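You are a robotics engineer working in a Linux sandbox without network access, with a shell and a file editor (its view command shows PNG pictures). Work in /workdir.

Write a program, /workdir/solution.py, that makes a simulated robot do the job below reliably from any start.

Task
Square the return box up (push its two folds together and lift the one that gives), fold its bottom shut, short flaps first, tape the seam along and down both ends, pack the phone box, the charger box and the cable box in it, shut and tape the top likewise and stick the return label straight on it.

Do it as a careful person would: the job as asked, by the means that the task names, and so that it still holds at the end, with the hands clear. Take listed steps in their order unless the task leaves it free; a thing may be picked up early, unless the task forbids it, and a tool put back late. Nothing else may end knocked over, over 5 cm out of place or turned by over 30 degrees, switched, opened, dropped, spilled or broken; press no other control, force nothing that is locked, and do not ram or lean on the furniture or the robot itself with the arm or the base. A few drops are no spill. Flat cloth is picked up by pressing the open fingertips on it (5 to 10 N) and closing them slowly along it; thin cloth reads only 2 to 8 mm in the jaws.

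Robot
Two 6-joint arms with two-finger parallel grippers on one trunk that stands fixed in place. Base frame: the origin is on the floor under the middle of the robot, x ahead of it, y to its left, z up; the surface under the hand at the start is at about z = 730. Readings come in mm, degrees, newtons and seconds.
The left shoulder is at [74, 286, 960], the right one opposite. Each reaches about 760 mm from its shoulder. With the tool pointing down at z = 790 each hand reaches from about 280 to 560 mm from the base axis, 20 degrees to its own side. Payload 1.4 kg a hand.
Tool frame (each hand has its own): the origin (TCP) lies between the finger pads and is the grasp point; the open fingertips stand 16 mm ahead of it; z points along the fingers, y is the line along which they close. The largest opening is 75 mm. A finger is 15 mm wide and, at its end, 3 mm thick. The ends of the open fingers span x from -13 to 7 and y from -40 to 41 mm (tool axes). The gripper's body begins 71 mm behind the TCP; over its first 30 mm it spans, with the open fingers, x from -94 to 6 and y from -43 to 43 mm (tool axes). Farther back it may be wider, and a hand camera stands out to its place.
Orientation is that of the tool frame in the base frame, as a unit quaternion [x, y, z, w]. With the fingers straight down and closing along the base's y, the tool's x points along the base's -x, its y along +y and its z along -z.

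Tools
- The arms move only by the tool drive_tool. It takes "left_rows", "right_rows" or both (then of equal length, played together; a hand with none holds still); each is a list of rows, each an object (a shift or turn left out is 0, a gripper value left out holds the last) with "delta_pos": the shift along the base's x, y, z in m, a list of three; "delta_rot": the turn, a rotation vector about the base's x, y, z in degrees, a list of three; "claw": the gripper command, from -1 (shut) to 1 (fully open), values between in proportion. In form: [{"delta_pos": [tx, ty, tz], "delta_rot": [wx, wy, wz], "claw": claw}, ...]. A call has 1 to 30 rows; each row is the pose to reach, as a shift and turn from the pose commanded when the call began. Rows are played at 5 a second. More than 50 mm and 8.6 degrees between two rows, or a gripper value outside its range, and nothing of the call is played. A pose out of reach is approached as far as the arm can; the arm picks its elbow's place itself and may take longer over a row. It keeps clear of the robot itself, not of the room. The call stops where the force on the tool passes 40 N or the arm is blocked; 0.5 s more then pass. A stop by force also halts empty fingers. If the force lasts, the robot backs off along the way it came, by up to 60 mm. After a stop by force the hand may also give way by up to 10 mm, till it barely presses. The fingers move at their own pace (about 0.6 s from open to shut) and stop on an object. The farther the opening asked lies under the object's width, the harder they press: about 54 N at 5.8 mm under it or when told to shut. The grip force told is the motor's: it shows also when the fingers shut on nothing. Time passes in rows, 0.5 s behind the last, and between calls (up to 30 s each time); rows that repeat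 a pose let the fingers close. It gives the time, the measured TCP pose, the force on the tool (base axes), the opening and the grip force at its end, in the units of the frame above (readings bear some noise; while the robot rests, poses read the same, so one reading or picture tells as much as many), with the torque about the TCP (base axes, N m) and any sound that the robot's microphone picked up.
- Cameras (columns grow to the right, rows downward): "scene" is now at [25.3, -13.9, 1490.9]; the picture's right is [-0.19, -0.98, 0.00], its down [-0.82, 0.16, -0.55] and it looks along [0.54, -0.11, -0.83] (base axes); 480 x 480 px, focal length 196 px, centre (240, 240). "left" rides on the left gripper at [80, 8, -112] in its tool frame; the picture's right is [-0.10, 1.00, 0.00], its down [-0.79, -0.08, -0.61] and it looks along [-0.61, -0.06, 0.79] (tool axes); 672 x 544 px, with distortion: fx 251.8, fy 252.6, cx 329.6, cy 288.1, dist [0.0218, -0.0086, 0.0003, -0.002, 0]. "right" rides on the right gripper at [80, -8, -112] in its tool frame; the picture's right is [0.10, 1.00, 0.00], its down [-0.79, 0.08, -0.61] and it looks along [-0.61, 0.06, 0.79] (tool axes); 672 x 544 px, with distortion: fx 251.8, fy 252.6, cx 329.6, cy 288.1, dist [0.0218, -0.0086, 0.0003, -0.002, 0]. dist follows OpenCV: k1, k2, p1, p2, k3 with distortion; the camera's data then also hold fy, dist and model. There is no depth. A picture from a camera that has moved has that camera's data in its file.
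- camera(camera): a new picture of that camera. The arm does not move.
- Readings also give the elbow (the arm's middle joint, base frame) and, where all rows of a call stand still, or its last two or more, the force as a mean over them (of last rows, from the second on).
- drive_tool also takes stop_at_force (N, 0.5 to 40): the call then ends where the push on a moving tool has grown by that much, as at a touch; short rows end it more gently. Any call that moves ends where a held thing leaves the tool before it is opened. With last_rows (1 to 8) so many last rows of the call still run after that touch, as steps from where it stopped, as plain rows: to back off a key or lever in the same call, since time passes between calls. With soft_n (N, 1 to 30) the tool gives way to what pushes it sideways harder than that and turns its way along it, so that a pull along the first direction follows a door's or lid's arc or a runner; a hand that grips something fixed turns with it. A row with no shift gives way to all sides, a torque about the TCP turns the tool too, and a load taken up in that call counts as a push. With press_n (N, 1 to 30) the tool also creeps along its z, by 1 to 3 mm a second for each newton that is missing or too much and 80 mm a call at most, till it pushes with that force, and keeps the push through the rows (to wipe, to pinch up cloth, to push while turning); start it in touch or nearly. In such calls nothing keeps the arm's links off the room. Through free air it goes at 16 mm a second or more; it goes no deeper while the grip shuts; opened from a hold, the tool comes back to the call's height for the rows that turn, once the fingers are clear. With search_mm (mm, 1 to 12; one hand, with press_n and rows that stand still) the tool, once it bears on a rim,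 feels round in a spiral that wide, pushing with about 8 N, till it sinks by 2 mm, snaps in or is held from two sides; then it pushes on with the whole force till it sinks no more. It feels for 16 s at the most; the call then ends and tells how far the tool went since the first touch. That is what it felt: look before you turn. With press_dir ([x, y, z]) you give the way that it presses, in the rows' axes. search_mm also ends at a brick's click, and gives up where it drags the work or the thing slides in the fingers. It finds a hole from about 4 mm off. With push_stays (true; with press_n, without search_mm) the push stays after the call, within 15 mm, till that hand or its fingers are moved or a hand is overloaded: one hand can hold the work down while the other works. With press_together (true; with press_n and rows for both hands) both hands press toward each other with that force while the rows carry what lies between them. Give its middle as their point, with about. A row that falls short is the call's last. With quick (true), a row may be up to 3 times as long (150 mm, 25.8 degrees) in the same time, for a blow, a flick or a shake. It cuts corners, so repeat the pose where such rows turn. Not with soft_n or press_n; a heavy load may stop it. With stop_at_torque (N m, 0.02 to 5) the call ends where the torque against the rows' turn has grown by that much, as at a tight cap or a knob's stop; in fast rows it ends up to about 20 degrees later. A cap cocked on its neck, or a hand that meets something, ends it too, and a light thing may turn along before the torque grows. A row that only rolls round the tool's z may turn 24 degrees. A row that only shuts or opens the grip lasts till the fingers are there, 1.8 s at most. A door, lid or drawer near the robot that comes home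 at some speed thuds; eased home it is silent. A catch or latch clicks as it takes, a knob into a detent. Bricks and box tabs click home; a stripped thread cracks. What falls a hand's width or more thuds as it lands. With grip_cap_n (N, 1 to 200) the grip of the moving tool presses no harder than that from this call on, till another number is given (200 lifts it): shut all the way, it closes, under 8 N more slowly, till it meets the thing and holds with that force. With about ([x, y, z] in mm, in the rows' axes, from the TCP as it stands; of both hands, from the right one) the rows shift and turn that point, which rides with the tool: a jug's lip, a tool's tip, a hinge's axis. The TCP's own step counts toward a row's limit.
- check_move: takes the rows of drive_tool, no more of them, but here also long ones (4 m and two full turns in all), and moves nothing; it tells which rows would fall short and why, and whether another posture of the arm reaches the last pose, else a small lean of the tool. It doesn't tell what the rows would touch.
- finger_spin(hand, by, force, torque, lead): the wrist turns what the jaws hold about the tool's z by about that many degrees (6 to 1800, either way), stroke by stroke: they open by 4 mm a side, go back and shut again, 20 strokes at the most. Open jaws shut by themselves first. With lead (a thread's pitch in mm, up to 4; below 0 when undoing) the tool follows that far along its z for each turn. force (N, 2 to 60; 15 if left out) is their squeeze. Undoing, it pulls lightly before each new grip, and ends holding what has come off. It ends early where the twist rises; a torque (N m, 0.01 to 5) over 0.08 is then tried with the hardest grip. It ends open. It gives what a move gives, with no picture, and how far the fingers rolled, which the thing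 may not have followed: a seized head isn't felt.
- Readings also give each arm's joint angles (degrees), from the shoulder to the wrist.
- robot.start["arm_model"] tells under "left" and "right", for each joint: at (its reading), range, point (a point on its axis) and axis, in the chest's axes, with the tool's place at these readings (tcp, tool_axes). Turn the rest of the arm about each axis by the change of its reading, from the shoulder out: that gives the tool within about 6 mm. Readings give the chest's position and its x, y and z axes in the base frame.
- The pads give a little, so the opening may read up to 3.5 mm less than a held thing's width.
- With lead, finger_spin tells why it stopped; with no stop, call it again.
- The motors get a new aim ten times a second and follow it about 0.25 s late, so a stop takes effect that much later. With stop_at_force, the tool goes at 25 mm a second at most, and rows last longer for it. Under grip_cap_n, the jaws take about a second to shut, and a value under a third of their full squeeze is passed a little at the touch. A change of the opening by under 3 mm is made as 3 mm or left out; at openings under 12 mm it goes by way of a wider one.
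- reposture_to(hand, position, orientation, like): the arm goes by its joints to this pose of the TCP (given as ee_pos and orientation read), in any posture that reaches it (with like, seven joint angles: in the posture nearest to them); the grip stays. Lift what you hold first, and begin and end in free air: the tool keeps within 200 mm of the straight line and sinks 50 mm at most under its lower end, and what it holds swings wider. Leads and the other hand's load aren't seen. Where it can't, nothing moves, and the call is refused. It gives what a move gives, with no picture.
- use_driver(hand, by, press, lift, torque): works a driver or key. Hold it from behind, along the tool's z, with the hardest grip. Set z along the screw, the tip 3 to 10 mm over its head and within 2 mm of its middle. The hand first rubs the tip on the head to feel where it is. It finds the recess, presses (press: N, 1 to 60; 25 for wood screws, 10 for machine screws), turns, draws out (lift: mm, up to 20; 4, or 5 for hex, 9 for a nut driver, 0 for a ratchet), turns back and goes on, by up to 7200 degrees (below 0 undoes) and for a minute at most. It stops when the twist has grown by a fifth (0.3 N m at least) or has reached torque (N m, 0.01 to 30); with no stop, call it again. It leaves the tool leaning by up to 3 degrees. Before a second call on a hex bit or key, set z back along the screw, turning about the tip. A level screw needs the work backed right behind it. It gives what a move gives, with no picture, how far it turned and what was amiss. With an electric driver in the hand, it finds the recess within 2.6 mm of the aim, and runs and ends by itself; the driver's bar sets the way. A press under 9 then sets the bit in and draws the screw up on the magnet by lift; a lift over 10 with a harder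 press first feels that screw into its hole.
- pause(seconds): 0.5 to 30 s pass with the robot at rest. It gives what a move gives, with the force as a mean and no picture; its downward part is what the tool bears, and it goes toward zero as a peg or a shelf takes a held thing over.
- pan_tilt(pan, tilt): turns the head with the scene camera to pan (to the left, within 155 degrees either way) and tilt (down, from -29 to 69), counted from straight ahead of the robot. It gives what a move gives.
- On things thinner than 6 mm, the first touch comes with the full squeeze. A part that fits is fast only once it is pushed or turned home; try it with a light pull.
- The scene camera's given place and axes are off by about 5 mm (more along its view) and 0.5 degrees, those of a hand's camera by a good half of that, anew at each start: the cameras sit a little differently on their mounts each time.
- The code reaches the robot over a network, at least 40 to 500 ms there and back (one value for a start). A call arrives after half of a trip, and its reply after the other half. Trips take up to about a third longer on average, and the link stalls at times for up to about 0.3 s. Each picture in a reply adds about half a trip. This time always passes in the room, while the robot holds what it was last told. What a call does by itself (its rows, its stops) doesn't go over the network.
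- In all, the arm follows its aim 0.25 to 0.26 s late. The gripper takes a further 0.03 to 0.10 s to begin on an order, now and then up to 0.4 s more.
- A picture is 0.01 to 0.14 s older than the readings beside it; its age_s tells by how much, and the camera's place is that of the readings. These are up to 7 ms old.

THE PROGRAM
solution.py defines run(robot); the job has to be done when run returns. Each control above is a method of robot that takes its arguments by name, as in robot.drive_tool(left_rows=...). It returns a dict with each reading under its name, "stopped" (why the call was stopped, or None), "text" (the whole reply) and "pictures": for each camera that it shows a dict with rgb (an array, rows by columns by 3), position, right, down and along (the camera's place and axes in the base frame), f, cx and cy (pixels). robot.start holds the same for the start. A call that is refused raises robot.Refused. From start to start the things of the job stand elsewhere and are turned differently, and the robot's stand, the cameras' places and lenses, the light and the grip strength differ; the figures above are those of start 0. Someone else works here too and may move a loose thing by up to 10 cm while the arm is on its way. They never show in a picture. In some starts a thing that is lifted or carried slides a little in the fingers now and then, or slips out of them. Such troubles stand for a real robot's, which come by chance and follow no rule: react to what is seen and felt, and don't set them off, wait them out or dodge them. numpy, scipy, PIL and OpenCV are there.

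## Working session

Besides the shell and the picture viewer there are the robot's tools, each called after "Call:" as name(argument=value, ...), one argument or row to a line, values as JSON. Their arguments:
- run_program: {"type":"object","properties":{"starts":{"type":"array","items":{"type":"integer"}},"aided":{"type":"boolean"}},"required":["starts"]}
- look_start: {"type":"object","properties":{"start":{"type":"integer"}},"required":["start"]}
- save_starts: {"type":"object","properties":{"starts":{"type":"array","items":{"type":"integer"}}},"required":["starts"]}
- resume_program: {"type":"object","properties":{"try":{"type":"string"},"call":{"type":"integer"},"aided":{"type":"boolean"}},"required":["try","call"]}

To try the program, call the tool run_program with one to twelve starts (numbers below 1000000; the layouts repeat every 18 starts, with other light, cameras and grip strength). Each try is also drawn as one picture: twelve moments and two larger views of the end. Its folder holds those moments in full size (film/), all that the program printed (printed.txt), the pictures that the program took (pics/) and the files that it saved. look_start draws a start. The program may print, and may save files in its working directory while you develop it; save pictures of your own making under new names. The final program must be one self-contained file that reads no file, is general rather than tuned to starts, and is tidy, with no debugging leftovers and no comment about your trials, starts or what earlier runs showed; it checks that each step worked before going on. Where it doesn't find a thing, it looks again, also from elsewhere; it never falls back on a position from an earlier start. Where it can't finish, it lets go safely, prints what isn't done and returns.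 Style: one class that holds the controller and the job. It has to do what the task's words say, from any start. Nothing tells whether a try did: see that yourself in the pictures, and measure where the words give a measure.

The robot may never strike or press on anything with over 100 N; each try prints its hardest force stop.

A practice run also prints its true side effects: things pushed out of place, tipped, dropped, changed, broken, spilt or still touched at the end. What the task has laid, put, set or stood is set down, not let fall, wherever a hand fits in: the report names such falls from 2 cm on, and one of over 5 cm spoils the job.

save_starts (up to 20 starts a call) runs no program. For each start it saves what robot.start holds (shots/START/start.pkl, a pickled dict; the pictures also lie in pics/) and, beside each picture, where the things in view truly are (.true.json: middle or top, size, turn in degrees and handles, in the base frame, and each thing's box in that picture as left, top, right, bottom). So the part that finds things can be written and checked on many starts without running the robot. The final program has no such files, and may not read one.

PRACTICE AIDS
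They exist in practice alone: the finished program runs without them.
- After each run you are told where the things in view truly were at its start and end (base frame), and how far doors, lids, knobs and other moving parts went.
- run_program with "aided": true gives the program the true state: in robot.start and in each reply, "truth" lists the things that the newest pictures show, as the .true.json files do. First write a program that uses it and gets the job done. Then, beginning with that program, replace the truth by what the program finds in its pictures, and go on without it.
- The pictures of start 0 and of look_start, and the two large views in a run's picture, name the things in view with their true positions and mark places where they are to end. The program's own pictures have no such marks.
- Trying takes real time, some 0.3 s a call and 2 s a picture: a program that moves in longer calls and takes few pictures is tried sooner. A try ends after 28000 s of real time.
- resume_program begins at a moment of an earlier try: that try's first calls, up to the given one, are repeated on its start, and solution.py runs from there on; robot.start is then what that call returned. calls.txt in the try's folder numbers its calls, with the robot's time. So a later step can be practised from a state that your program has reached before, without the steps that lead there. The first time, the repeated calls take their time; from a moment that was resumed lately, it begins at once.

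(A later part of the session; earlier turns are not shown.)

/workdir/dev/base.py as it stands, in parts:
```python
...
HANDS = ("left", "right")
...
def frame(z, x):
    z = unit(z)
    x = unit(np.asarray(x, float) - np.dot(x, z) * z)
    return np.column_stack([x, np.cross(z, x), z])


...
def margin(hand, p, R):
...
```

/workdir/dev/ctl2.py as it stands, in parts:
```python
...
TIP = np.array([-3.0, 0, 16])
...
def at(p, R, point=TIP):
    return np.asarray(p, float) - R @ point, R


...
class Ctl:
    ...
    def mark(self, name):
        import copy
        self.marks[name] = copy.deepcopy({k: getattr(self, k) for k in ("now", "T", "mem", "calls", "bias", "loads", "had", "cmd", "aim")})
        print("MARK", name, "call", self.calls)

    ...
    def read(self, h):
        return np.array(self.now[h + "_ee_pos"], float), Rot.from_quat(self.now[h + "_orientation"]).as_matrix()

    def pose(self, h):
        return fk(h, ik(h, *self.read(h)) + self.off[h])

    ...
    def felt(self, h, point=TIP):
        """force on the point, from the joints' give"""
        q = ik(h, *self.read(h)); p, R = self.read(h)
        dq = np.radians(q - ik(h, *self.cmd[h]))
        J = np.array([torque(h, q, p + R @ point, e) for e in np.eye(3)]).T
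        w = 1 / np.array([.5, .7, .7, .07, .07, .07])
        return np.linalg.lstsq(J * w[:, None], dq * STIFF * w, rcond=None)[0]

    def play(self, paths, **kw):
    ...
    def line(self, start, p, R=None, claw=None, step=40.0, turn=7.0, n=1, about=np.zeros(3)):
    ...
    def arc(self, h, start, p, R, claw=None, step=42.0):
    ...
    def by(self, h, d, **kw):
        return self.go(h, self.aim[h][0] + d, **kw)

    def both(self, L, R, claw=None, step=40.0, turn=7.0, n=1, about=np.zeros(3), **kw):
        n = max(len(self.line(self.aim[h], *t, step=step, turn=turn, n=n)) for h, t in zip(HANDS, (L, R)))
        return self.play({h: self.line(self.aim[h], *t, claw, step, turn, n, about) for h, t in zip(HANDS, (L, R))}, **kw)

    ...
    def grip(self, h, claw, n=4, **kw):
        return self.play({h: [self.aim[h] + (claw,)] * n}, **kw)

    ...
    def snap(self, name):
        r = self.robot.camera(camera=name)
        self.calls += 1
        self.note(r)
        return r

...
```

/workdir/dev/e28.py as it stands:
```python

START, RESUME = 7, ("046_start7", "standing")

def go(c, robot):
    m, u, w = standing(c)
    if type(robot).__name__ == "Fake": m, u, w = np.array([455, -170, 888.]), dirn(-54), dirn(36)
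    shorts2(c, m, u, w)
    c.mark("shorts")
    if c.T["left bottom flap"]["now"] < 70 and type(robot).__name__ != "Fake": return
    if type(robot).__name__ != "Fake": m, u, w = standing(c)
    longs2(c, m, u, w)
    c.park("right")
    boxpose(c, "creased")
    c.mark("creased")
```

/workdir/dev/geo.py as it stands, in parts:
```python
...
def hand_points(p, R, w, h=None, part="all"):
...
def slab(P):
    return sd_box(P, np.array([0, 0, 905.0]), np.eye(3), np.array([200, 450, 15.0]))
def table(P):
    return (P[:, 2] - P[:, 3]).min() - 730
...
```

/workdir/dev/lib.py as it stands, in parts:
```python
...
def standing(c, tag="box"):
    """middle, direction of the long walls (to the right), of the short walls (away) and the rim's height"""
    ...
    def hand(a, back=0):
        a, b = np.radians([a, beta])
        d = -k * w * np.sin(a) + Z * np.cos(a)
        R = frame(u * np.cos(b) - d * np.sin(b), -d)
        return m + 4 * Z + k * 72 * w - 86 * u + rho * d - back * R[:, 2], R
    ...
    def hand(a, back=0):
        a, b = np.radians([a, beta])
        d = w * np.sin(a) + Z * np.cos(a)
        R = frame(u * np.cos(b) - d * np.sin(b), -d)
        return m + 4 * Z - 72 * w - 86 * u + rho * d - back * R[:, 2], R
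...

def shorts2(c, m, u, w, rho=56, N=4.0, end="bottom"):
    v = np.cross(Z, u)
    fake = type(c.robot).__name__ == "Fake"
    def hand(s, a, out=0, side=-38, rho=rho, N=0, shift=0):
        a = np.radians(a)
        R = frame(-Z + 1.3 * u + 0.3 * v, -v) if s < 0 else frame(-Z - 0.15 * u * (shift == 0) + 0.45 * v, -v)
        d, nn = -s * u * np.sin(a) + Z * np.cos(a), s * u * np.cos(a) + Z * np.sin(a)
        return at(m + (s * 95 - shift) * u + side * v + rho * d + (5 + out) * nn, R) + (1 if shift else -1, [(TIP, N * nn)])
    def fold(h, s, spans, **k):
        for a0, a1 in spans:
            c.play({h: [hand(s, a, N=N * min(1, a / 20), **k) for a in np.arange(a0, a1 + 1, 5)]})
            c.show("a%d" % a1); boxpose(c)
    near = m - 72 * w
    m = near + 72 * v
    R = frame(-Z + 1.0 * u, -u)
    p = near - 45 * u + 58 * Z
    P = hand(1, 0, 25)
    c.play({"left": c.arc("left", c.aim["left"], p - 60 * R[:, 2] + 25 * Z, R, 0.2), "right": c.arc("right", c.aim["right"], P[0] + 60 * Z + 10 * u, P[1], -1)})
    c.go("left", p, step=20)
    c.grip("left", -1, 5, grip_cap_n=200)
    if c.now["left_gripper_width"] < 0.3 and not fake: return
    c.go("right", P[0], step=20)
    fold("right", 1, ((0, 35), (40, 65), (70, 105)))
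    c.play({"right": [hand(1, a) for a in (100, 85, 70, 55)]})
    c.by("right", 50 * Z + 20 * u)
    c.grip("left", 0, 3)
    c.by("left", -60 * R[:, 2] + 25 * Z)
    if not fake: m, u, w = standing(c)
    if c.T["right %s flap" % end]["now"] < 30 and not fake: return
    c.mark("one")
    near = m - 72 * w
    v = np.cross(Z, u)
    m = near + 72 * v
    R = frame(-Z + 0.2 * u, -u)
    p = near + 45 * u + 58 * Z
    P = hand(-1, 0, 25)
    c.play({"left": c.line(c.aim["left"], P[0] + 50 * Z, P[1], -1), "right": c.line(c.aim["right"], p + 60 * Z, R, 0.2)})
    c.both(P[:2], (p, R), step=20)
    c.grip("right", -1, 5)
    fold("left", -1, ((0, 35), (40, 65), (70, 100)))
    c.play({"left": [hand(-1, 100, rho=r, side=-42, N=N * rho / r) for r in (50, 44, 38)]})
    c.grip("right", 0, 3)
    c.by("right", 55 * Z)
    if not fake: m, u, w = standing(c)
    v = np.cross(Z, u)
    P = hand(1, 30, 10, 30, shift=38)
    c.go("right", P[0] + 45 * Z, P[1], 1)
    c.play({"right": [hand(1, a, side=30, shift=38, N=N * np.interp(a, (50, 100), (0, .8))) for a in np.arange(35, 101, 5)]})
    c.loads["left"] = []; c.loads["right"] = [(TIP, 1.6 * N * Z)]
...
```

Call:
resume_program(
  try="046_start7",
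  call=82,
  aided=true,
)

```text
start 7: the program ran to its end; ended at 192 s after 33 calls; force stops 0; side effects: wc carton right bottom is still touched; wc carton front bottom is still touched; picture: runs/053_start7/film.png
truly, at the start (base frame, mm): return box middle [505.0, -211.0, 732.0], turned -106.0 degrees; phone box middle [645.0, 193.0, 745.0], turned 156.0 degrees; return box inside top [467.0, -199.0, 803.0], turned -106.0 degrees; charger box middle [359.0, 53.0, 747.0], turned -37.0 degrees; cable box middle [525.0, 16.0, 743.0], turned -146.0 degrees; return label middle [647.0, 22.0, 805.0], turned -92.0 degrees; return box front bottom flap middle [427.0, -188.0, 732.0], turned to 0.0 degrees (shut 90.0, open 0.0); return box left bottom flap middle [438.0, -165.0, 738.0], turned to 0.0 degrees (shut 90.0, open 0.0); return box back bottom flap middle [388.0, -322.0, 741.0], turned to 0.0 degrees (shut 90.0, open 0.0); return box left wall middle [512.0, -187.0, 738.0], turned to 2.0 degrees (shut 90.0, open 0.0); return box back wall middle [466.0, -345.0, 741.0], turned to 178.0 degrees (shut 90.0, open 0.0); return box left top flap middle [587.0, -209.0, 738.0], turned to 0.0 degrees (shut 90.0, open 0.0); return box front top flap middle [583.0, -234.0, 732.0], turned to 0.0 degrees (shut 90.0, open 0.0); return box back top flap middle [544.0, -368.0, 741.0], turned to 0.0 degrees (shut 90.0, open 0.0); label feeder middle [673.0, 21.0, 767.0], turned -92.0 degrees
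truly, at the end (base frame, mm): return box middle [377.0, -186.0, 846.0], turned -54.0 degrees; phone box middle [645.0, 193.0, 745.0], turned 156.0 degrees; charger box middle [302.0, 298.0, 747.0], turned 0.0 degrees; cable box middle [503.0, 304.0, 743.0], turned 89.0 degrees; return label middle [647.0, 22.0, 805.0], turned -92.0 degrees; return box front bottom flap middle [376.0, -186.0, 928.0], turned to -0.4 degrees (shut 90.0, open 0.0); return box right wall middle [490.0, -219.0, 846.0], turned to 92.6 degrees (shut 90.0, open 0.0); return box left bottom flap middle [375.0, -63.0, 924.0], turned to 0.0 degrees (shut 90.0, open 0.0); return box left wall middle [375.0, -63.0, 846.0], turned to 92.6 degrees (shut 90.0, open 0.0); return box back bottom flap middle [488.0, -96.0, 928.0], turned to 1.2 degrees (shut 90.0, open 0.0); return box front top flap middle [377.0, -186.0, 765.0], turned to 0.3 degrees (shut 90.0, open 0.0); return box right top flap middle [490.0, -219.0, 769.0], turned to 0.1 degrees (shut 90.0, open 0.0); return box back top flap middle [488.0, -96.0, 765.0], turned to 1.0 degrees (shut 90.0, open 0.0); return box left top flap middle [375.0, -63.0, 769.0], turned to 0.0 degrees (shut 90.0, open 0.0); red tape gun middle [399.0, -473.0, 759.0], turned 49.0 degrees; box leaflet middle [776.0, -274.0, 863.0], turned -89.0 degrees
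truly, parts that move: return box front bottom flap turns from 90 (shut) to 0 (open) degrees: 0 at the start, -0.6 to 0.1 on the way, -0.4 at the end; return box left bottom flap turns from 90 (shut) to 0 (open) degrees: 0 at the start, 0 to 0 on the way, 0 at the end; return box back bottom flap turns from 90 (shut) to 0 (open) degrees: 0 at the start, 0 to 1.3 on the way, 1.2 at the end; return box left wall turns from 90 (shut) to 0 (open) degrees: 2 at the start, 2 to 94 on the way, 92.6 at the end; return box back wall turns from 90 (shut) to 0 (open) degrees: 178 at the start, 86 to 178 on the way, 87.4 at the end; return box left top flap turns from 90 (shut) to 0 (open) degrees: 0 at the start, 0 to 0 on the way, 0 at the end; return box front top flap turns from 90 (shut) to 0 (open) degrees: 0 at the start, 0 to 0.3 on the way, 0.3 at the end; return box back top flap turns from 90 (shut) to 0 (open) degrees: 0 at the start, 0 to 1 on the way, 1 at the end
box #83 [ 446. -156.  846.] u az -59 el -1 v [ 0.01  0.02 -1.  ] walls 76 104 76 bot lrfb 0 0 0 1 top ? 0 0 ?
MARK anchored call 87
5 1 flap 6.4 wall 87.4 near -0.5 yaw -54.0 tip [ 97. -45.  59.] F [0.6 0.3 0.3]
10 2 flap 9.9 wall 88.2 near -0.5 yaw -54.0 tip [ 92. -45.  58.] F [1.5 0.3 0.3]
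15 3 flap 13.9 wall 89.5 near -0.5 yaw -54.0 tip [ 87. -45.  57.] F [2.5 0.2 0.7]
20 4 flap 18.8 wall 89.5 near -0.5 yaw -54.0 tip [ 82. -46.  56.] F [3.4 0.2 1.3]
25 5 flap 27.2 wall 91.8 near -0.5 yaw -54.0 tip [ 73. -47.  53.] F [3.9 0.1 1.5]
30 5 flap 33.0 wall 91.8 near -0.5 yaw -54.0 tip [ 69. -47.  51.] F [3.7 0.1 1.7]
35 6 flap 40.9 wall 93.8 near -0.5 yaw -54.0 tip [ 61. -48.  47.] F [4.  0.  2.2]
40 7 flap 46.9 wall 94.0 near -0.6 yaw -54.0 tip [ 56. -49.  43.] F [4.2 0.1 2.8]
50 7 flap 56.6 wall 93.4 near -0.6 yaw -54.0 tip [ 51. -48.  36.] F [ 3.6 -0.2  3.5]
60 7 flap 69.7 wall 92.9 near -0.5 yaw -54.0 tip [ 45. -48.  25.] F [2.9 0.2 2.6]
70 6 flap 76.9 wall 92.7 near -0.5 yaw -54.0 tip [ 43. -48.  18.] F [1.8 0.  3. ]
80 5 flap 84.9 wall 92.6 near -0.4 yaw -54.0 tip [ 42. -48.  11.] F [1.  0.  3.1]
90 4 flap 90.8 wall 92.6 near -0.4 yaw -54.0 tip [ 42. -48.   5.] F [ 0.3 -0.3  4. ]
100 4 flap 100.1 wall 92.6 near -0.4 yaw -54.0 tip [ 43. -48.  -4.] F [-0.1 -0.2  4.4]
```

```bash
cd /workdir/dev; python3 - <<'EOF'
s=open('lib.py').read()
s=s.replace("def shorts2(c, m, u, w, rho=56, N=4.0,","def shorts2(c, m, u, w, rho=57, N=4.3,").replace("def hand(s, a, out=0, side=-38, rho=rho, N=0, shift=0):","def hand(s, a, out=0, side=-47, rho=rho, N=0, shift=0, lean=0.15):")
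s=s.replace("frame(-Z + 1.3 * u + 0.3 * v, -v) if s < 0 else frame(-Z - 0.15 * u * (shift == 0) + 0.45 * v, -v)","frame(-Z + 1.3 * u, -v) if s < 0 else frame(-Z + (0.45 if shift else lean) * v, -v)")
s=s.replace("N=N * min(1, a / 20), **k)","N=np.interp(a, (0, 25, 40, 65, 95), (0, 5, 6.5, 6.5, N)), **k)")
s=s.replace("""    P = hand(1, 0, 25)
    c.play({"left": c.arc("left", c.aim["left"], p - 60 * R[:, 2] + 25 * Z, R, 0.2), "right": c.arc("right", c.aim["right"], P[0] + 60 * Z + 10 * u, P[1], -1)})""","""    P = hand(1, 0, 22, lean=0.45)
    c.play({"left": c.arc("left", c.aim["left"], p - 60 * R[:, 2] + 25 * Z, R, 0.2), "right": c.arc("right", c.aim["right"], P[0] + 50 * Z + 10 * u, P[1], -1)})""")
s=s.replace("""    c.go("right", P[0], step=20)
    fold("right", 1, ((0, 35), (40, 65), (70, 105)))""","""    c.go("right", *hand(1, 0, 18)[:2], step=20)
    fold("right", 1, ((0, 50), (55, 105)))""").replace('fold("left", -1, ((0, 35), (40, 65), (70, 100)))','fold("left", -1, ((0, 50), (55, 100)))').replace("rho=r, side=-42, N","rho=r, N")
s=s.replace("""    R = frame(-Z + 0.2 * u, -u)
    p = near + 45 * u + 58 * Z""","""    R = frame(-Z + 0.3 * u, -u)
    p = near + 45 * u + 58 * Z""")
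s=s.replace("""    c.by("right", 50 * Z + 20 * u)
    c.grip("left", 0, 3)""","""    c.go("right", *hand(1, 0, -20, lean=0.35, rho=100)[:2])
    c.grip("left", 0, 3)""")
open('lib.py','w').write(s)
EOF
./mk e28.py
```

```text
16 go:734 shorts2:718 {'slab': 10}
22 go:738 longs2:656 {'slab': 3}
25 go:738 longs2:660 {'apart': 12}
calls 33 OK
```

Call:
resume_program(
  try="046_start7",
  call=82,
  aided=true,
)

```text
start 7: the program ran to its end; ended at 209 s after 29 calls; force stops 0; side effects: wc carton right bottom is still touched; wc carton back bottom is still touched; picture: runs/054_start7/film.png
truly, at the start (base frame, mm): return box middle [505.0, -211.0, 732.0], turned -106.0 degrees; phone box middle [645.0, 193.0, 745.0], turned 156.0 degrees; return box inside top [467.0, -199.0, 803.0], turned -106.0 degrees; charger box middle [359.0, 53.0, 747.0], turned -37.0 degrees; cable box middle [525.0, 16.0, 743.0], turned -146.0 degrees; return label middle [647.0, 22.0, 805.0], turned -92.0 degrees; return box front bottom flap middle [427.0, -188.0, 732.0], turned to 0.0 degrees (shut 90.0, open 0.0); return box left bottom flap middle [438.0, -165.0, 738.0], turned to 0.0 degrees (shut 90.0, open 0.0); return box back bottom flap middle [388.0, -322.0, 741.0], turned to 0.0 degrees (shut 90.0, open 0.0); return box left wall middle [512.0, -187.0, 738.0], turned to 2.0 degrees (shut 90.0, open 0.0); return box back wall middle [466.0, -345.0, 741.0], turned to 178.0 degrees (shut 90.0, open 0.0); return box left top flap middle [587.0, -209.0, 738.0], turned to 0.0 degrees (shut 90.0, open 0.0); return box front top flap middle [583.0, -234.0, 732.0], turned to 0.0 degrees (shut 90.0, open 0.0); return box back top flap middle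 [544.0, -368.0, 741.0], turned to 0.0 degrees (shut 90.0, open 0.0); label feeder middle [673.0, 21.0, 767.0], turned -92.0 degrees
truly, at the end (base frame, mm): return box middle [381.0, -186.0, 846.0], turned -55.0 degrees; phone box middle [645.0, 193.0, 745.0], turned 156.0 degrees; return box inside top [440.0, -145.0, 886.0], turned -55.0 degrees; charger box middle [302.0, 298.0, 747.0], turned 0.0 degrees; cable box middle [503.0, 304.0, 743.0], turned 89.0 degrees; return label middle [647.0, 22.0, 805.0], turned -92.0 degrees; return box right bottom flap middle [479.0, -198.0, 877.0], turned to 108.1 degrees (shut 90.0, open 0.0); return box back bottom flap middle [503.0, -107.0, 928.0], turned to -2.3 degrees (shut 90.0, open 0.0); return box back wall middle [502.0, -108.0, 846.0], turned to 92.5 degrees (shut 90.0, open 0.0); return box left bottom flap middle [386.0, -69.0, 924.0], turned to 1.3 degrees (shut 90.0, open 0.0); return box front bottom flap middle [381.0, -187.0, 928.0], turned to -0.6 degrees (shut 90.0, open 0.0); return box left wall middle [386.0, -68.0, 846.0], turned to 87.5 degrees (shut 90.0, open 0.0); return box back top flap middle [502.0, -108.0, 765.0], turned to 0.4 degrees (shut 90.0, open 0.0); return box front top flap middle [382.0, -186.0, 765.0], turned to 1.7 degrees (shut 90.0, open 0.0); return box right top flap middle [498.0, -226.0, 769.0], turned to 0.1 degrees (shut 90.0, open 0.0); return box left top flap middle [386.0, -68.0, 769.0], turned to 0.0 degrees (shut 90.0, open 0.0)
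truly, parts that move: return box front bottom flap turns from 90 (shut) to 0 (open) degrees: 0 at the start, -0.7 to 0.3 on the way, -0.6 at the end; return box left bottom flap turns from 90 (shut) to 0 (open) degrees: 0 at the start, 0 to 1.4 on the way, 1.3 at the end; return box back bottom flap turns from 90 (shut) to 0 (open) degrees: 0 at the start, -3.2 to 1.3 on the way, -2.3 at the end; return box left wall turns from 90 (shut) to 0 (open) degrees: 2 at the start, 2 to 93.8 on the way, 87.5 at the end; return box back wall turns from 90 (shut) to 0 (open) degrees: 178 at the start, 86.2 to 178 on the way, 92.5 at the end; return box left top flap turns from 90 (shut) to 0 (open) degrees: 0 at the start, 0 to 0 on the way, 0 at the end; return box front top flap turns from 90 (shut) to 0 (open) degrees: 0 at the start, -0.1 to 1.7 on the way, 1.7 at the end; return box back top flap turns from 90 (shut) to 0 (open) degrees: 0 at the start, 0 to 1.1 on the way, 0.4 at the end
box #83 [ 446. -156.  846.] u az -59 el -1 v [ 0.01  0.02 -1.  ] walls 76 104 76 bot lrfb 0 0 0 1 top ? 0 0 ?
a50 l [ 359. -158.  937.] err [-0.  1.  1.] F [-0.2  1.   0.5] w 2.7
a50 r [ 432. -215.  927.] err [ 1. -1. -1.] F [ 2.1 -3.4  4.5] w 0.0
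 #89 [ 432. -140.  846.] u az -52 el 0 v [ 0.  0. -1.] walls 94 86 94 bot lrfb 0 50 -1 1 top 0 0 0 1
a105 l [ 359. -158.  937.] err [-0.  1.  1.] F [-0.2  0.9  0.5] w 2.4
a105 r [ 426. -208.  880.] err [ 5. -7.  2.] F [-0.5 -0.2  4.7] w 0.0
 #91 [ 433. -141.  846.] u az -53 el 0 v [ 0.  0. -1.] walls 93 87 93 bot lrfb 0 106 0 1 top 0 0 0 1
box #96 [ 436. -144.  846.] u az -54 el 0 v [ 0.  0. -1.] walls 89 91 89 bot lrfb 0 55 0 1 top 0 0 0 1
MARK one call 96
a50 l [ 351. -104.  893.] err [-14.  23. -35.] F [-5.3  9.   5.5] w 0.0
a50 r [ 412. -239.  933.] err [  4. -11.   1.] F [ 0.9 -1.6 -0.2] w 2.7
 #101 [ 444. -158.  847.] u az -57 el 0 v [ 0. -0. -1.] walls 86 94 86 bot lrfb 1 55 0 -1 top 0 0 0 ?
a100 l [ 364. -128.  890.] err [-11.  13.   7.] F [-9.2 18.2 15.9] w 0.0
a100 r [ 421. -262.  935.] err [ 13. -34.   4.] F [ 2.7 -6.4 -0.9] w 2.7
 #103 [ 457. -187.  849.] u az -59 el 2 v [ 0.02 -0.02 -1.  ] walls 85 95 85 bot lrfb 1 55 0 -3 top 0 0 1 ?
box #107 [ 443. -150.  846.] u az -57 el -0 v [-0. -0. -1.] walls 85 95 85 bot lrfb 1 55 -1 -3 top 0 ? 1 1
held r [ 466. -136.  878.] err [-3. -1. -8.] F [0.6 0.6 4.1] w 74.7
held #111 [ 442. -147.  846.] u az -56 el 0 v [ 0.  0. -1.] walls 88 92 88 bot lrfb 1 108 -1 -2 top ? 0 2 0
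MARK shorts call 111
```

```bash
cd /workdir/dev; python3 - <<'EOF'
s=open('lib.py').read()
s=s.replace("""            c.play({h: [hand(s, a, N=np.interp(a, (0, 25, 40, 65, 95), (0, 5, 6.5, 6.5, N)), **k) for a in np.arange(a0, a1 + 1, 5)]})
""","""            A = np.arange(a0, a1 + 1, 5)
            o = HANDS[h == "left"]
            c.play({h: [hand(s, a, N=np.interp(a, (0, 25, 40, 65, 95), (0, 5, 6, 6, N)), **k) for a in A],
                    o: [c.aim[o] + (None, [(np.zeros(3), -s * u * np.interp(a, (0, 20, 45, 75), (0, 3.4, 3, 0)))]) for a in A]})
""")
s=s.replace("""    c.mark("one")
""","""    c.mark("one")
""")
s=s.replace("""    near = m - 72 * w
    m = near + 72 * v
    R = frame(-Z + 1.0 * u, -u)
    p = near - 45 * u + 58 * Z
    P = hand(1, 0, 22, lean=0.45)
""","""    near = m - 72 * w
    m = near + 72 * v
    R = frame(-Z + 1.0 * u, -u)
    p = near - 45 * u + 58 * Z
    P = hand(1, 0, 22, lean=0.45)
    if c.T["right %s flap" % end]["now"] < 30:
      pass
""")
a=s.index("    if c.T[\"right %s flap\" % end][\"now\"] < 30:\n      pass\n"); b=s.index('    c.mark("one")')
head="    if c.T[\"right %s flap\" % end][\"now\"] < 30:\n"
body=s[a+len(head)+len("      pass\n"):b]
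s=s[:a]+head+''.join('    '+l+'\n' for l in body.splitlines())+s[b:]
open('lib.py','w').write(s)
EOF
sed -i 's/("046_start7", "standing")/("054_start7", "one")/' e28.py; ./mk e28.py
```

```text
6 go:738 shorts2:722 {'slab': 10}
12 go:742 longs2:656 {'slab': 3}
15 go:742 longs2:660 {'apart': 12}
calls 23 OK
```

Call:
resume_program(
  try="054_start7",
  call=96,
  aided=true,
)

```text
start 7: the program ran to its end; ended at 209 s after 16 calls; force stops 0; side effects: wc carton right bottom is still touched; wc carton back bottom is still touched; picture: runs/055_start7/film.png
truly, at the start (base frame, mm): return box middle [505.0, -211.0, 732.0], turned -106.0 degrees; phone box middle [645.0, 193.0, 745.0], turned 156.0 degrees; return box inside top [467.0, -199.0, 803.0], turned -106.0 degrees; charger box middle [359.0, 53.0, 747.0], turned -37.0 degrees; cable box middle [525.0, 16.0, 743.0], turned -146.0 degrees; return label middle [647.0, 22.0, 805.0], turned -92.0 degrees; return box front bottom flap middle [427.0, -188.0, 732.0], turned to 0.0 degrees (shut 90.0, open 0.0); return box left bottom flap middle [438.0, -165.0, 738.0], turned to 0.0 degrees (shut 90.0, open 0.0); return box back bottom flap middle [388.0, -322.0, 741.0], turned to 0.0 degrees (shut 90.0, open 0.0); return box left wall middle [512.0, -187.0, 738.0], turned to 2.0 degrees (shut 90.0, open 0.0); return box back wall middle [466.0, -345.0, 741.0], turned to 178.0 degrees (shut 90.0, open 0.0); return box left top flap middle [587.0, -209.0, 738.0], turned to 0.0 degrees (shut 90.0, open 0.0); return box front top flap middle [583.0, -234.0, 732.0], turned to 0.0 degrees (shut 90.0, open 0.0); return box back top flap middle [544.0, -368.0, 741.0], turned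 to 0.0 degrees (shut 90.0, open 0.0); label feeder middle [673.0, 21.0, 767.0], turned -92.0 degrees
truly, at the end (base frame, mm): return box middle [380.0, -184.0, 846.0], turned -54.0 degrees; phone box middle [645.0, 193.0, 745.0], turned 156.0 degrees; return box inside top [438.0, -142.0, 886.0], turned -54.0 degrees; charger box middle [302.0, 298.0, 747.0], turned 0.0 degrees; cable box middle [503.0, 304.0, 743.0], turned 89.0 degrees; return label middle [647.0, 22.0, 805.0], turned -92.0 degrees; return box right bottom flap middle [477.0, -194.0, 878.0], turned to 106.8 degrees (shut 90.0, open 0.0); return box back bottom flap middle [500.0, -103.0, 928.0], turned to -2.4 degrees (shut 90.0, open 0.0); return box back wall middle [499.0, -104.0, 846.0], turned to 92.2 degrees (shut 90.0, open 0.0); return box left bottom flap middle [385.0, -69.0, 924.0], turned to 6.6 degrees (shut 90.0, open 0.0); return box front bottom flap middle [379.0, -185.0, 928.0], turned to -1.4 degrees (shut 90.0, open 0.0); return box left wall middle [383.0, -66.0, 846.0], turned to 87.8 degrees (shut 90.0, open 0.0); return box back top flap middle [499.0, -104.0, 765.0], turned to 0.4 degrees (shut 90.0, open 0.0); return box front top flap middle [381.0, -184.0, 765.0], turned to 1.5 degrees (shut 90.0, open 0.0); return box right top flap middle [496.0, -223.0, 769.0], turned to 0.1 degrees (shut 90.0, open 0.0); return box left top flap middle [383.0, -66.0, 769.0], turned to 0.0 degrees (shut 90.0, open 0.0)
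truly, parts that move: return box front bottom flap turns from 90 (shut) to 0 (open) degrees: 0 at the start, -1.7 to 0.1 on the way, -1.4 at the end; return box left bottom flap turns from 90 (shut) to 0 (open) degrees: 0 at the start, 0 to 6.7 on the way, 6.6 at the end; return box back bottom flap turns from 90 (shut) to 0 (open) degrees: 0 at the start, -2.4 to 1.3 on the way, -2.4 at the end; return box left wall turns from 90 (shut) to 0 (open) degrees: 2 at the start, 2 to 93.8 on the way, 87.8 at the end; return box back wall turns from 90 (shut) to 0 (open) degrees: 178 at the start, 86.2 to 178 on the way, 92.2 at the end; return box left top flap turns from 90 (shut) to 0 (open) degrees: 0 at the start, 0 to 0 on the way, 0 at the end; return box front top flap turns from 90 (shut) to 0 (open) degrees: 0 at the start, -0.1 to 1.5 on the way, 1.5 at the end; return box back top flap turns from 90 (shut) to 0 (open) degrees: 0 at the start, 0 to 1.1 on the way, 0.4 at the end
box #97 [ 436. -144.  846.] u az -54 el 0 v [ 0.  0. -1.] walls 89 91 89 bot lrfb 0 55 0 1 top 0 0 0 1
MARK one call 97
a50 l [ 348. -103.  893.] err [-16.  24. -35.] F [-5.6  9.3  5.5] w 0.0
a50 r [ 411. -235.  933.] err [ 3. -7.  2.] F [ 1.8 -2.8  0.2] w 2.7
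 #102 [ 445. -156.  847.] u az -57 el 1 v [ 0.01 -0.01 -1.  ] walls 86 94 86 bot lrfb 7 55 -1 -1 top 0 0 0 ?
a100 l [ 363. -128.  889.] err [-12.  12.   6.] F [-9.2 17.8 15.6] w 0.0
a100 r [ 423. -260.  937.] err [ 15. -32.   6.] F [ 2.5 -5.9  0.1] w 2.7
 #104 [ 459. -185.  850.] u az -58 el 2 v [ 0.02 -0.04 -1.  ] walls 85 95 85 bot lrfb 7 55 0 -2 top 0 0 1 ?
box #108 [ 440. -145.  846.] u az -56 el -0 v [-0. -0. -1.] walls 85 95 85 bot lrfb 7 55 -2 -2 top 0 ? 1 1
held r [ 463. -131.  879.] err [-3. -2. -7.] F [0.3 0.3 4.6] w 74.7
held #112 [ 440. -144.  846.] u az -55 el 0 v [ 0.  0. -1.] walls 88 92 88 bot lrfb 7 107 -1 -2 top ? 0 2 0
MARK shorts call 112
```

```bash
cd /workdir/dev; cat > e30.py <<'EOF'

START, RESUME = 7, ("054_start7", "one")

def go(c, robot):
    m, u, w = standing(c)
    v = np.cross(Z, u)
    near = m - 72 * w
    m = near + 72 * v
    def hand(s, a, out=0, side=-47, rho=57, N=0):
        a = np.radians(a)
        R = frame(-Z + 1.3 * u, -v)
        d, nn = -s * u * np.sin(a) + Z * np.cos(a), s * u * np.cos(a) + Z * np.sin(a)
        return at(m + s * 95 * u + side * v + rho * d + (5 + out) * nn, R) + (-1, [(TIP, N * nn)])
    R = frame(-Z + 0.3 * u, -u)
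    p = near + 45 * u + 58 * Z
    P = hand(-1, 0, 25)
    c.play({"left": c.line(c.aim["left"], P[0] + 50 * Z, P[1], -1), "right": c.line(c.aim["right"], p + 60 * Z, R, 0.2)})
    c.both(P[:2], (p, R), step=20)
    c.grip("right", -1, 5)
    for a, N in ((-8, 0), (0, 0), (5, 1), (10, 2), (15, 3), (20, 4), (25, 5), (30, 5), (35, 6), (40, 6), (50, 6), (60, 6), (70, 6)):
        c.play({"left": [hand(-1, a, N=N)] * 3, "right": [c.aim["right"] + (None, [(np.zeros(3), u * min(N, 4.3) * np.cos(np.radians(a)) * .8)])] * 3})
        c.snap("scene")
        T = c.T
        q = c.pose("left"); q = q[0] + q[1] @ TIP
        F = c.felt("left"); r = c.pose("right")[0] - p
        print(a, N, "flap", T["left bottom flap"]["now"], "wall", T["left wall"]["now"], "hinge", ((np.array(T["left bottom flap"]["pivot"]) - m) @ u).round(), "tip", np.round([(q - m) @ u, (q - m) @ v, q[2] - m[2]]), "F", np.round([F @ u, F @ v, F[2]], 1), "R", (r @ u).round(), (c.felt("right") @ u).round(1))
EOF
./mk e30.py
```

```text
calls 16 OK
```

Call:
resume_program(
  try="054_start7",
  call=96,
  aided=true,
)

```text
start 7: the program ran to its end; ended at 211 s after 30 calls; force stops 0; side effects: wc carton left is still touched; wc carton front bottom is still touched; picture: runs/056_start7/film.png
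truly, at the start (base frame, mm): return box middle [505.0, -211.0, 732.0], turned -106.0 degrees; phone box middle [645.0, 193.0, 745.0], turned 156.0 degrees; return box inside top [467.0, -199.0, 803.0], turned -106.0 degrees; charger box middle [359.0, 53.0, 747.0], turned -37.0 degrees; cable box middle [525.0, 16.0, 743.0], turned -146.0 degrees; return label middle [647.0, 22.0, 805.0], turned -92.0 degrees; return box front bottom flap middle [427.0, -188.0, 732.0], turned to 0.0 degrees (shut 90.0, open 0.0); return box left bottom flap middle [438.0, -165.0, 738.0], turned to 0.0 degrees (shut 90.0, open 0.0); return box back bottom flap middle [388.0, -322.0, 741.0], turned to 0.0 degrees (shut 90.0, open 0.0); return box left wall middle [512.0, -187.0, 738.0], turned to 2.0 degrees (shut 90.0, open 0.0); return box back wall middle [466.0, -345.0, 741.0], turned to 178.0 degrees (shut 90.0, open 0.0); return box left top flap middle [587.0, -209.0, 738.0], turned to 0.0 degrees (shut 90.0, open 0.0); return box front top flap middle [583.0, -234.0, 732.0], turned to 0.0 degrees (shut 90.0, open 0.0); return box back top flap middle [544.0, -368.0, 741.0], turned to 0.0 degrees (shut 90.0, open 0.0); label feeder middle [673.0, 21.0, 767.0], turned -92.0 degrees
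truly, at the end (base frame, mm): return box middle [389.0, -206.0, 849.0], turned -56.0 degrees; phone box middle [645.0, 193.0, 745.0], turned 156.0 degrees; return box inside top [448.0, -165.0, 889.0], turned -56.0 degrees; charger box middle [302.0, 298.0, 747.0], turned 0.0 degrees; return label middle [647.0, 22.0, 805.0], turned -92.0 degrees; return box front bottom flap middle [388.0, -204.0, 931.0], turned to -0.3 degrees (shut 90.0, open 0.0); return box left bottom flap middle [397.0, -90.0, 924.0], turned to 4.8 degrees (shut 90.0, open 0.0); return box left wall middle [397.0, -90.0, 846.0], turned to 85.9 degrees (shut 90.0, open 0.0); return box right bottom flap middle [490.0, -223.0, 914.0], turned to 55.1 degrees (shut 90.0, open 0.0); return box right wall middle [506.0, -250.0, 852.0], turned to 85.9 degrees (shut 90.0, open 0.0); return box left top flap middle [398.0, -92.0, 769.0], turned to 0.0 degrees (shut 90.0, open 0.0); return box back bottom flap middle [512.0, -131.0, 931.0], turned to -1.3 degrees (shut 90.0, open 0.0); return box front top flap middle [391.0, -208.0, 768.0], turned to 0.5 degrees (shut 90.0, open 0.0); return box back wall middle [513.0, -133.0, 849.0], turned to 94.1 degrees (shut 90.0, open 0.0); return box right top flap middle [507.0, -252.0, 775.0], turned to 0.1 degrees (shut 90.0, open 0.0); return box back top flap middle [514.0, -136.0, 768.0], turned to 1.0 degrees (shut 90.0, open 0.0)
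truly, parts that move: return box front bottom flap turns from 90 (shut) to 0 (open) degrees: 0 at the start, -0.6 to 0 on the way, -0.3 at the end; return box left bottom flap turns from 90 (shut) to 0 (open) degrees: 0 at the start, 0 to 16.5 on the way, 4.8 at the end; return box back bottom flap turns from 90 (shut) to 0 (open) degrees: 0 at the start, -1.3 to 1.2 on the way, -1.3 at the end; return box left wall turns from 90 (shut) to 0 (open) degrees: 2 at the start, 2 to 89.3 on the way, 85.9 at the end; return box back wall turns from 90 (shut) to 0 (open) degrees: 178 at the start, 90.7 to 178 on the way, 94.1 at the end; return box left top flap turns from 90 (shut) to 0 (open) degrees: 0 at the start, 0 to 0 on the way, 0 at the end; return box front top flap turns from 90 (shut) to 0 (open) degrees: 0 at the start, 0 to 0.5 on the way, 0.5 at the end; return box back top flap turns from 90 (shut) to 0 (open) degrees: 0 at the start, 0 to 1 on the way, 1 at the end
box #97 [ 435. -144.  846.] u az -54 el -0 v [-0. -0. -1.] walls 89 91 89 bot lrfb 0 55 0 1 top 0 0 0 ?
-8 0 flap 0.0 wall 87.4 hinge -93.0 tip [-110.  -47.   55.] F [-2.9  0.5  1. ] R 1.0 0.0
0 0 flap 0.0 wall 87.4 hinge -93.0 tip [-101.  -46.   57.] F [-1.9  0.2  0.9] R 1.0 0.0
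5 1 flap 0.1 wall 87.3 hinge -93.0 tip [-95. -46.  60.] F [-3.1  0.6  1.1] R 0.0 0.6
10 2 flap 4.3 wall 87.3 hinge -93.0 tip [-91. -46.  59.] F [-4.5  0.6  1.5] R -0.0 1.3
15 3 flap 8.2 wall 86.9 hinge -93.0 tip [-88. -45.  54.] F [-5.5  0.5  1.6] R -1.0 1.9
20 4 flap 12.3 wall 86.7 hinge -92.0 tip [-85. -45.  50.] F [-6.5  0.5  2.2] R -1.0 2.5
25 5 flap 16.0 wall 86.7 hinge -92.0 tip [-83. -45.  44.] F [-7.3  0.5  2.5] R -1.0 2.5
30 5 flap 16.5 wall 86.5 hinge -90.0 tip [-83. -46.  36.] F [-8.5  0.6  3.1] R 1.0 2.6
35 6 flap 12.9 wall 86.3 hinge -86.0 tip [-85. -46.  23.] F [-8.5  0.3  3. ] R 3.0 2.9
40 6 flap 7.2 wall 86.2 hinge -85.0 tip [-86. -46.  12.] F [-8.5  0.3  3. ] R 5.0 2.9
50 6 flap 4.8 wall 86.2 hinge -80.0 tip [-82. -47.   5.] F [-10.6   0.8   5.2] R 8.0 3.1
60 6 flap 4.8 wall 86.0 hinge -75.0 tip [-77. -47.   4.] F [-13.1   1.6   8.7] R 13.0 3.6
70 6 flap 4.8 wall 85.9 hinge -67.0 tip [-71. -48.   3.] F [-14.9   1.9  11.4] R 19.0 4.3
```

```bash
cd /workdir/dev; python3 - <<'EOF'
s=open('lib.py').read()
s=s.replace("""        a = np.radians(a)
        R = frame(-Z + 1.3 * u, -v) if s < 0 else""","""        t = np.radians(np.interp(a, (15, 70), (80, 50)))
        a = np.radians(a)
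        R = frame(u * np.sin(t) - Z * np.cos(t), -v) if s < 0 else""")
s=s.replace('fold("left", -1, ((0, 50), (55, 100)))','fold("left", -1, ((0, 25), (30, 50), (55, 100)), side=-50)')
open('lib.py','w').write(s)
EOF
./mk e28.py
```

```text
7 go:739 shorts2:723 {'slab': 13}
13 go:743 longs2:656 {'slab': 3}
16 go:743 longs2:660 {'apart': 12}
calls 24 OK
```

Call:
resume_program(
  try="054_start7",
  call=96,
  aided=true,
)

```text
start 7: the program ran to its end; ended at 245 s after 35 calls; force stops 0; side effects: none; picture: runs/057_start7/film.png
truly, at the start (base frame, mm): return box middle [505.0, -211.0, 732.0], turned -106.0 degrees; phone box middle [645.0, 193.0, 745.0], turned 156.0 degrees; return box inside top [467.0, -199.0, 803.0], turned -106.0 degrees; charger box middle [359.0, 53.0, 747.0], turned -37.0 degrees; cable box middle [525.0, 16.0, 743.0], turned -146.0 degrees; return label middle [647.0, 22.0, 805.0], turned -92.0 degrees; return box front bottom flap middle [427.0, -188.0, 732.0], turned to 0.0 degrees (shut 90.0, open 0.0); return box left bottom flap middle [438.0, -165.0, 738.0], turned to 0.0 degrees (shut 90.0, open 0.0); return box back bottom flap middle [388.0, -322.0, 741.0], turned to 0.0 degrees (shut 90.0, open 0.0); return box left wall middle [512.0, -187.0, 738.0], turned to 2.0 degrees (shut 90.0, open 0.0); return box back wall middle [466.0, -345.0, 741.0], turned to 178.0 degrees (shut 90.0, open 0.0); return box left top flap middle [587.0, -209.0, 738.0], turned to 0.0 degrees (shut 90.0, open 0.0); return box front top flap middle [583.0, -234.0, 732.0], turned to 0.0 degrees (shut 90.0, open 0.0); return box back top flap middle [544.0, -368.0, 741.0], turned to 0.0 degrees (shut 90.0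, open 0.0); label feeder middle [673.0, 21.0, 767.0], turned -92.0 degrees
truly, at the end (base frame, mm): return box middle [375.0, -175.0, 846.0], turned -53.0 degrees; phone box middle [645.0, 193.0, 745.0], turned 156.0 degrees; return box inside top [432.0, -132.0, 886.0], turned -53.0 degrees; charger box middle [302.0, 298.0, 747.0], turned 0.0 degrees; cable box middle [503.0, 304.0, 743.0], turned 89.0 degrees; return label middle [647.0, 22.0, 805.0], turned -92.0 degrees; return box left bottom flap middle [395.0, -84.0, 890.0], turned to 86.8 degrees (shut 90.0, open 0.0); return box left wall middle [375.0, -55.0, 846.0], turned to 89.1 degrees (shut 90.0, open 0.0); return box front bottom flap middle [394.0, -160.0, 918.0], turned to 42.6 degrees (shut 90.0, open 0.0); return box back bottom flap middle [482.0, -97.0, 926.0], turned to 17.4 degrees (shut 90.0, open 0.0); return box left top flap middle [375.0, -55.0, 769.0], turned to 0.0 degrees (shut 90.0, open 0.0); return box back wall middle [491.0, -90.0, 846.0], turned to 90.9 degrees (shut 90.0, open 0.0); return box right bottom flap middle [470.0, -181.0, 891.0], turned to 85.1 degrees (shut 90.0, open 0.0); return box front top flap middle [375.0, -175.0, 765.0], turned to 0.1 degrees (shut 90.0, open 0.0); return box back top flap middle [491.0, -90.0, 765.0], turned to 0.2 degrees (shut 90.0, open 0.0); return box right wall middle [491.0, -210.0, 846.0], turned to 89.1 degrees (shut 90.0, open 0.0)
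truly, parts that move: return box front bottom flap turns from 90 (shut) to 0 (open) degrees: 0 at the start, -0.7 to 79.3 on the way, 42.6 at the end; return box left bottom flap turns from 90 (shut) to 0 (open) degrees: 0 at the start, 0 to 117.7 on the way, 86.8 at the end; return box back bottom flap turns from 90 (shut) to 0 (open) degrees: 0 at the start, -0.7 to 35.2 on the way, 17.4 at the end; return box left wall turns from 90 (shut) to 0 (open) degrees: 2 at the start, 2 to 89.7 on the way, 89.1 at the end; return box back wall turns from 90 (shut) to 0 (open) degrees: 178 at the start, 90.3 to 178 on the way, 90.9 at the end; return box left top flap turns from 90 (shut) to 0 (open) degrees: 0 at the start, 0 to 0 on the way, 0 at the end; return box front top flap turns from 90 (shut) to 0 (open) degrees: 0 at the start, -0.2 to 3.1 on the way, 0.1 at the end; return box back top flap turns from 90 (shut) to 0 (open) degrees: 0 at the start, 0 to 1.1 on the way, 0.2 at the end
box #97 [ 435. -144.  846.] u az -54 el -0 v [-0. -0. -1.] walls 89 91 89 bot lrfb 0 55 0 1 top 0 0 0 ?
MARK one call 97
a25 l [ 352. -111.  945.] err [2. 0. 3.] F [-3.2  4.6  2.1] w 0.0
a25 r [ 406. -226.  931.] err [-1.  2. -0.] F [ 1.8 -2.  -0.1] w 2.7
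 #102 [ 438. -145.  846.] u az -55 el -0 v [-0.  0. -1.] walls 87 93 87 bot lrfb 18 55 -1 1 top 0 0 0 ?
a50 l [ 363. -129.  932.] err [ 1. -1.  3.] F [-3.4  4.7  4.7] w 0.0
a50 r [ 407. -226.  931.] err [-1.  2. -0.] F [ 1.4 -1.5 -0.1] w 2.7
 #104 [ 438. -145.  846.] u az -55 el -0 v [-0.  0. -1.] walls 87 93 87 bot lrfb 47 55 -1 1 top 0 0 0 ?
a100 l [ 370. -138.  879.] err [-2.  3. -4.] F [-1.1  2.1  5. ] w 0.0
a100 r [ 408. -228.  932.] err [0. 0. 0.] F [0.1 0.1 0.1] w 2.7
 #106 [ 438. -145.  846.] u az -56 el -0 v [-0. -0. -1.] walls 87 93 87 bot lrfb 110 55 -1 1 top 0 ? 0 1
box #110 [ 439. -132.  847.] u az -50 el 0 v [ 0. -0. -1.] walls 87 93 87 bot lrfb 118 54 -1 0 top 0 ? 0 1
held r [ 462. -117.  880.] err [-1. -3. -7.] F [0.6 0.  4.6] w 74.7
held #114 [ 436. -129.  846.] u az -53 el 0 v [ 0. -0. -1.] walls 88 92 88 bot lrfb 105 107 -1 0 top ? 0 0 0
MARK shorts call 114
box #115 [ 436. -129.  846.] u az -53 el 0 v [ 0. -0. -1.] walls 88 92 88 bot lrfb 105 107 -1 0 top ? 0 0 0
near l [372. -88. 902.] err [-1. -1.  1.] F [ 0.2 -1.4  1.3] w 2.7
 #120 [ 437. -130.  846.] u az -52 el 0 v [ 0.  0. -1.] walls 89 90 89 bot lrfb 106 107 78 -1 top 0 0 ? 0
far l [361. -90. 901.] err [-13.  -3.   1.] F [-2.1 -1.   1. ] w 2.7
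far r [ 486. -111.  917.] err [12.  9. 13.] F [0.3 1.  6.9] w 0.0
 #125 [ 421. -136.  846.] u az -56 el -0 v [-0.  0. -1.] walls 89 91 89 bot lrfb 89 89 79 35 top 0 ? 3 0
creased #131 [ 433. -133.  846.] u az -53 el -0 v [-0.  0. -1.] walls 89 91 89 bot lrfb 87 85 43 17 top 0 ? 0 0
MARK creased call 131
```

```bash
cd /workdir/dev; cat > t6.py <<'EOF'
from geo import *
def dirn(a): return np.array([np.cos(np.radians(a)),np.sin(np.radians(a)),0])
def score(bx,by,az,top,k,beta,upto=78):
    u,w=dirn(az),dirn(az+90); m=np.array([bx,by,top]); sl=mg=99
    for a in (0,42,upto):
        for back in ((0,50) if a<50 else (0,)):
          A,b=np.radians([a,beta]); d=-k*w*np.sin(A)+Z*np.cos(A); R=frame(u*np.cos(b)-d*np.sin(b),-d)
          p=m+4*Z+k*72*w-86*u+54*d-back*R[:,2]
          mg=min(mg,margin('left',p,R)); P=hand_points(p,R,20,'left'); sl=min(sl,slab(P),table(P))
    return int(min(mg,sl)),int(mg),int(sl),beta
for az in(-58,-68,-78,-88):
  for bx,by in((440,-200),(440,-140),(440,-80),(470,-200),(470,-140),(470,-80),(500,-170)):
    print(az,bx,by,[max(score(bx,by,az,top,k,b) for b in(10,18,25,32,40))[1:] for top in(888,820) for k in(-1,1)])
EOF
python3 t6.py
```

```text
-58 440 -200 [(34, 33, 32), (34, -6, 40), (17, 18, 25), (0, -17, 10)]
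-58 440 -140 [(29, 34, 32), (25, -8, 40), (21, 16, 40), (-9, -16, 10)]
-58 440 -80 [(22, 34, 32), (16, -10, 40), (15, 16, 40), (-19, -18, 10)]
-58 470 -200 [(31, 31, 25), (14, 18, 10), (22, 22, 25), (4, 4, 10)]
-58 470 -140 [(27, 35, 25), (6, 12, 10), (26, 25, 32), (0, -2, 18)]
-58 470 -80 [(25, 37, 25), (18, 1, 40), (20, 27, 32), (-5, -8, 25)]
-58 500 -170 [(33, 31, 25), (33, 30, 40), (25, 22, 25), (12, 13, 25)]
-68 440 -200 [(30, 31, 25), (10, 18, 10), (26, 22, 25), (0, 7, 10)]
-68 440 -140 [(24, 34, 25), (3, 12, 10), (22, 25, 25), (-5, -2, 18)]
-68 440 -80 [(20, 37, 18), (-3, 5, 10), (16, 28, 25), (-11, -12, 25)]
-68 470 -200 [(31, 30, 18), (25, 23, 32), (23, 20, 18), (11, 11, 25)]
-68 470 -140 [(27, 33, 18), (17, 18, 32), (22, 23, 25), (5, 7, 32)]
-68 470 -80 [(22, 35, 18), (14, 11, 40), (15, 26, 25), (1, 1, 40)]
-68 500 -170 [(31, 29, 18), (29, 34, 40), (26, 19, 18), (19, 24, 40)]
-78 440 -200 [(25, 30, 10), (21, 19, 32), (25, 20, 18), (7, 13, 25)]
-78 440 -140 [(21, 33, 10), (13, 14, 32), (19, 23, 18), (1, 6, 32)]
-78 440 -80 [(18, 35, 10), (6, 8, 32), (11, 26, 18), (-3, -4, 40)]
-78 470 -200 [(30, 27, 10), (24, 33, 32), (22, 18, 10), (18, 20, 40)]
-78 470 -140 [(25, 30, 10), (20, 34, 40), (17, 21, 10), (9, 21, 40)]
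-78 470 -80 [(18, 33, 10), (13, 28, 40), (15, 23, 10), (0, 20, 40)]
-78 500 -170 [(27, 26, 10), (23, 30, 32), (25, 17, 10), (17, 24, 40)]
-88 440 -200 [(21, 26, 10), (21, 29, 32), (21, 17, 10), (14, 20, 40)]
-88 440 -140 [(15, 29, 10), (17, 31, 40), (15, 20, 10), (5, 21, 40)]
-88 440 -80 [(8, 32, 10), (11, 25, 40), (8, 23, 10), (-2, 18, 40)]
-88 470 -200 [(19, 23, 10), (23, 26, 25), (19, 13, 10), (15, 21, 32)]
-88 470 -140 [(13, 27, 10), (18, 29, 32), (13, 17, 10), (9, 24, 40)]
-88 470 -80 [(7, 30, 10), (15, 29, 40), (7, 20, 10), (2, 29, 40)]
-88 500 -170 [(15, 21, 10), (23, 25, 18), (15, 12, 10), (14, 22, 18)]
```

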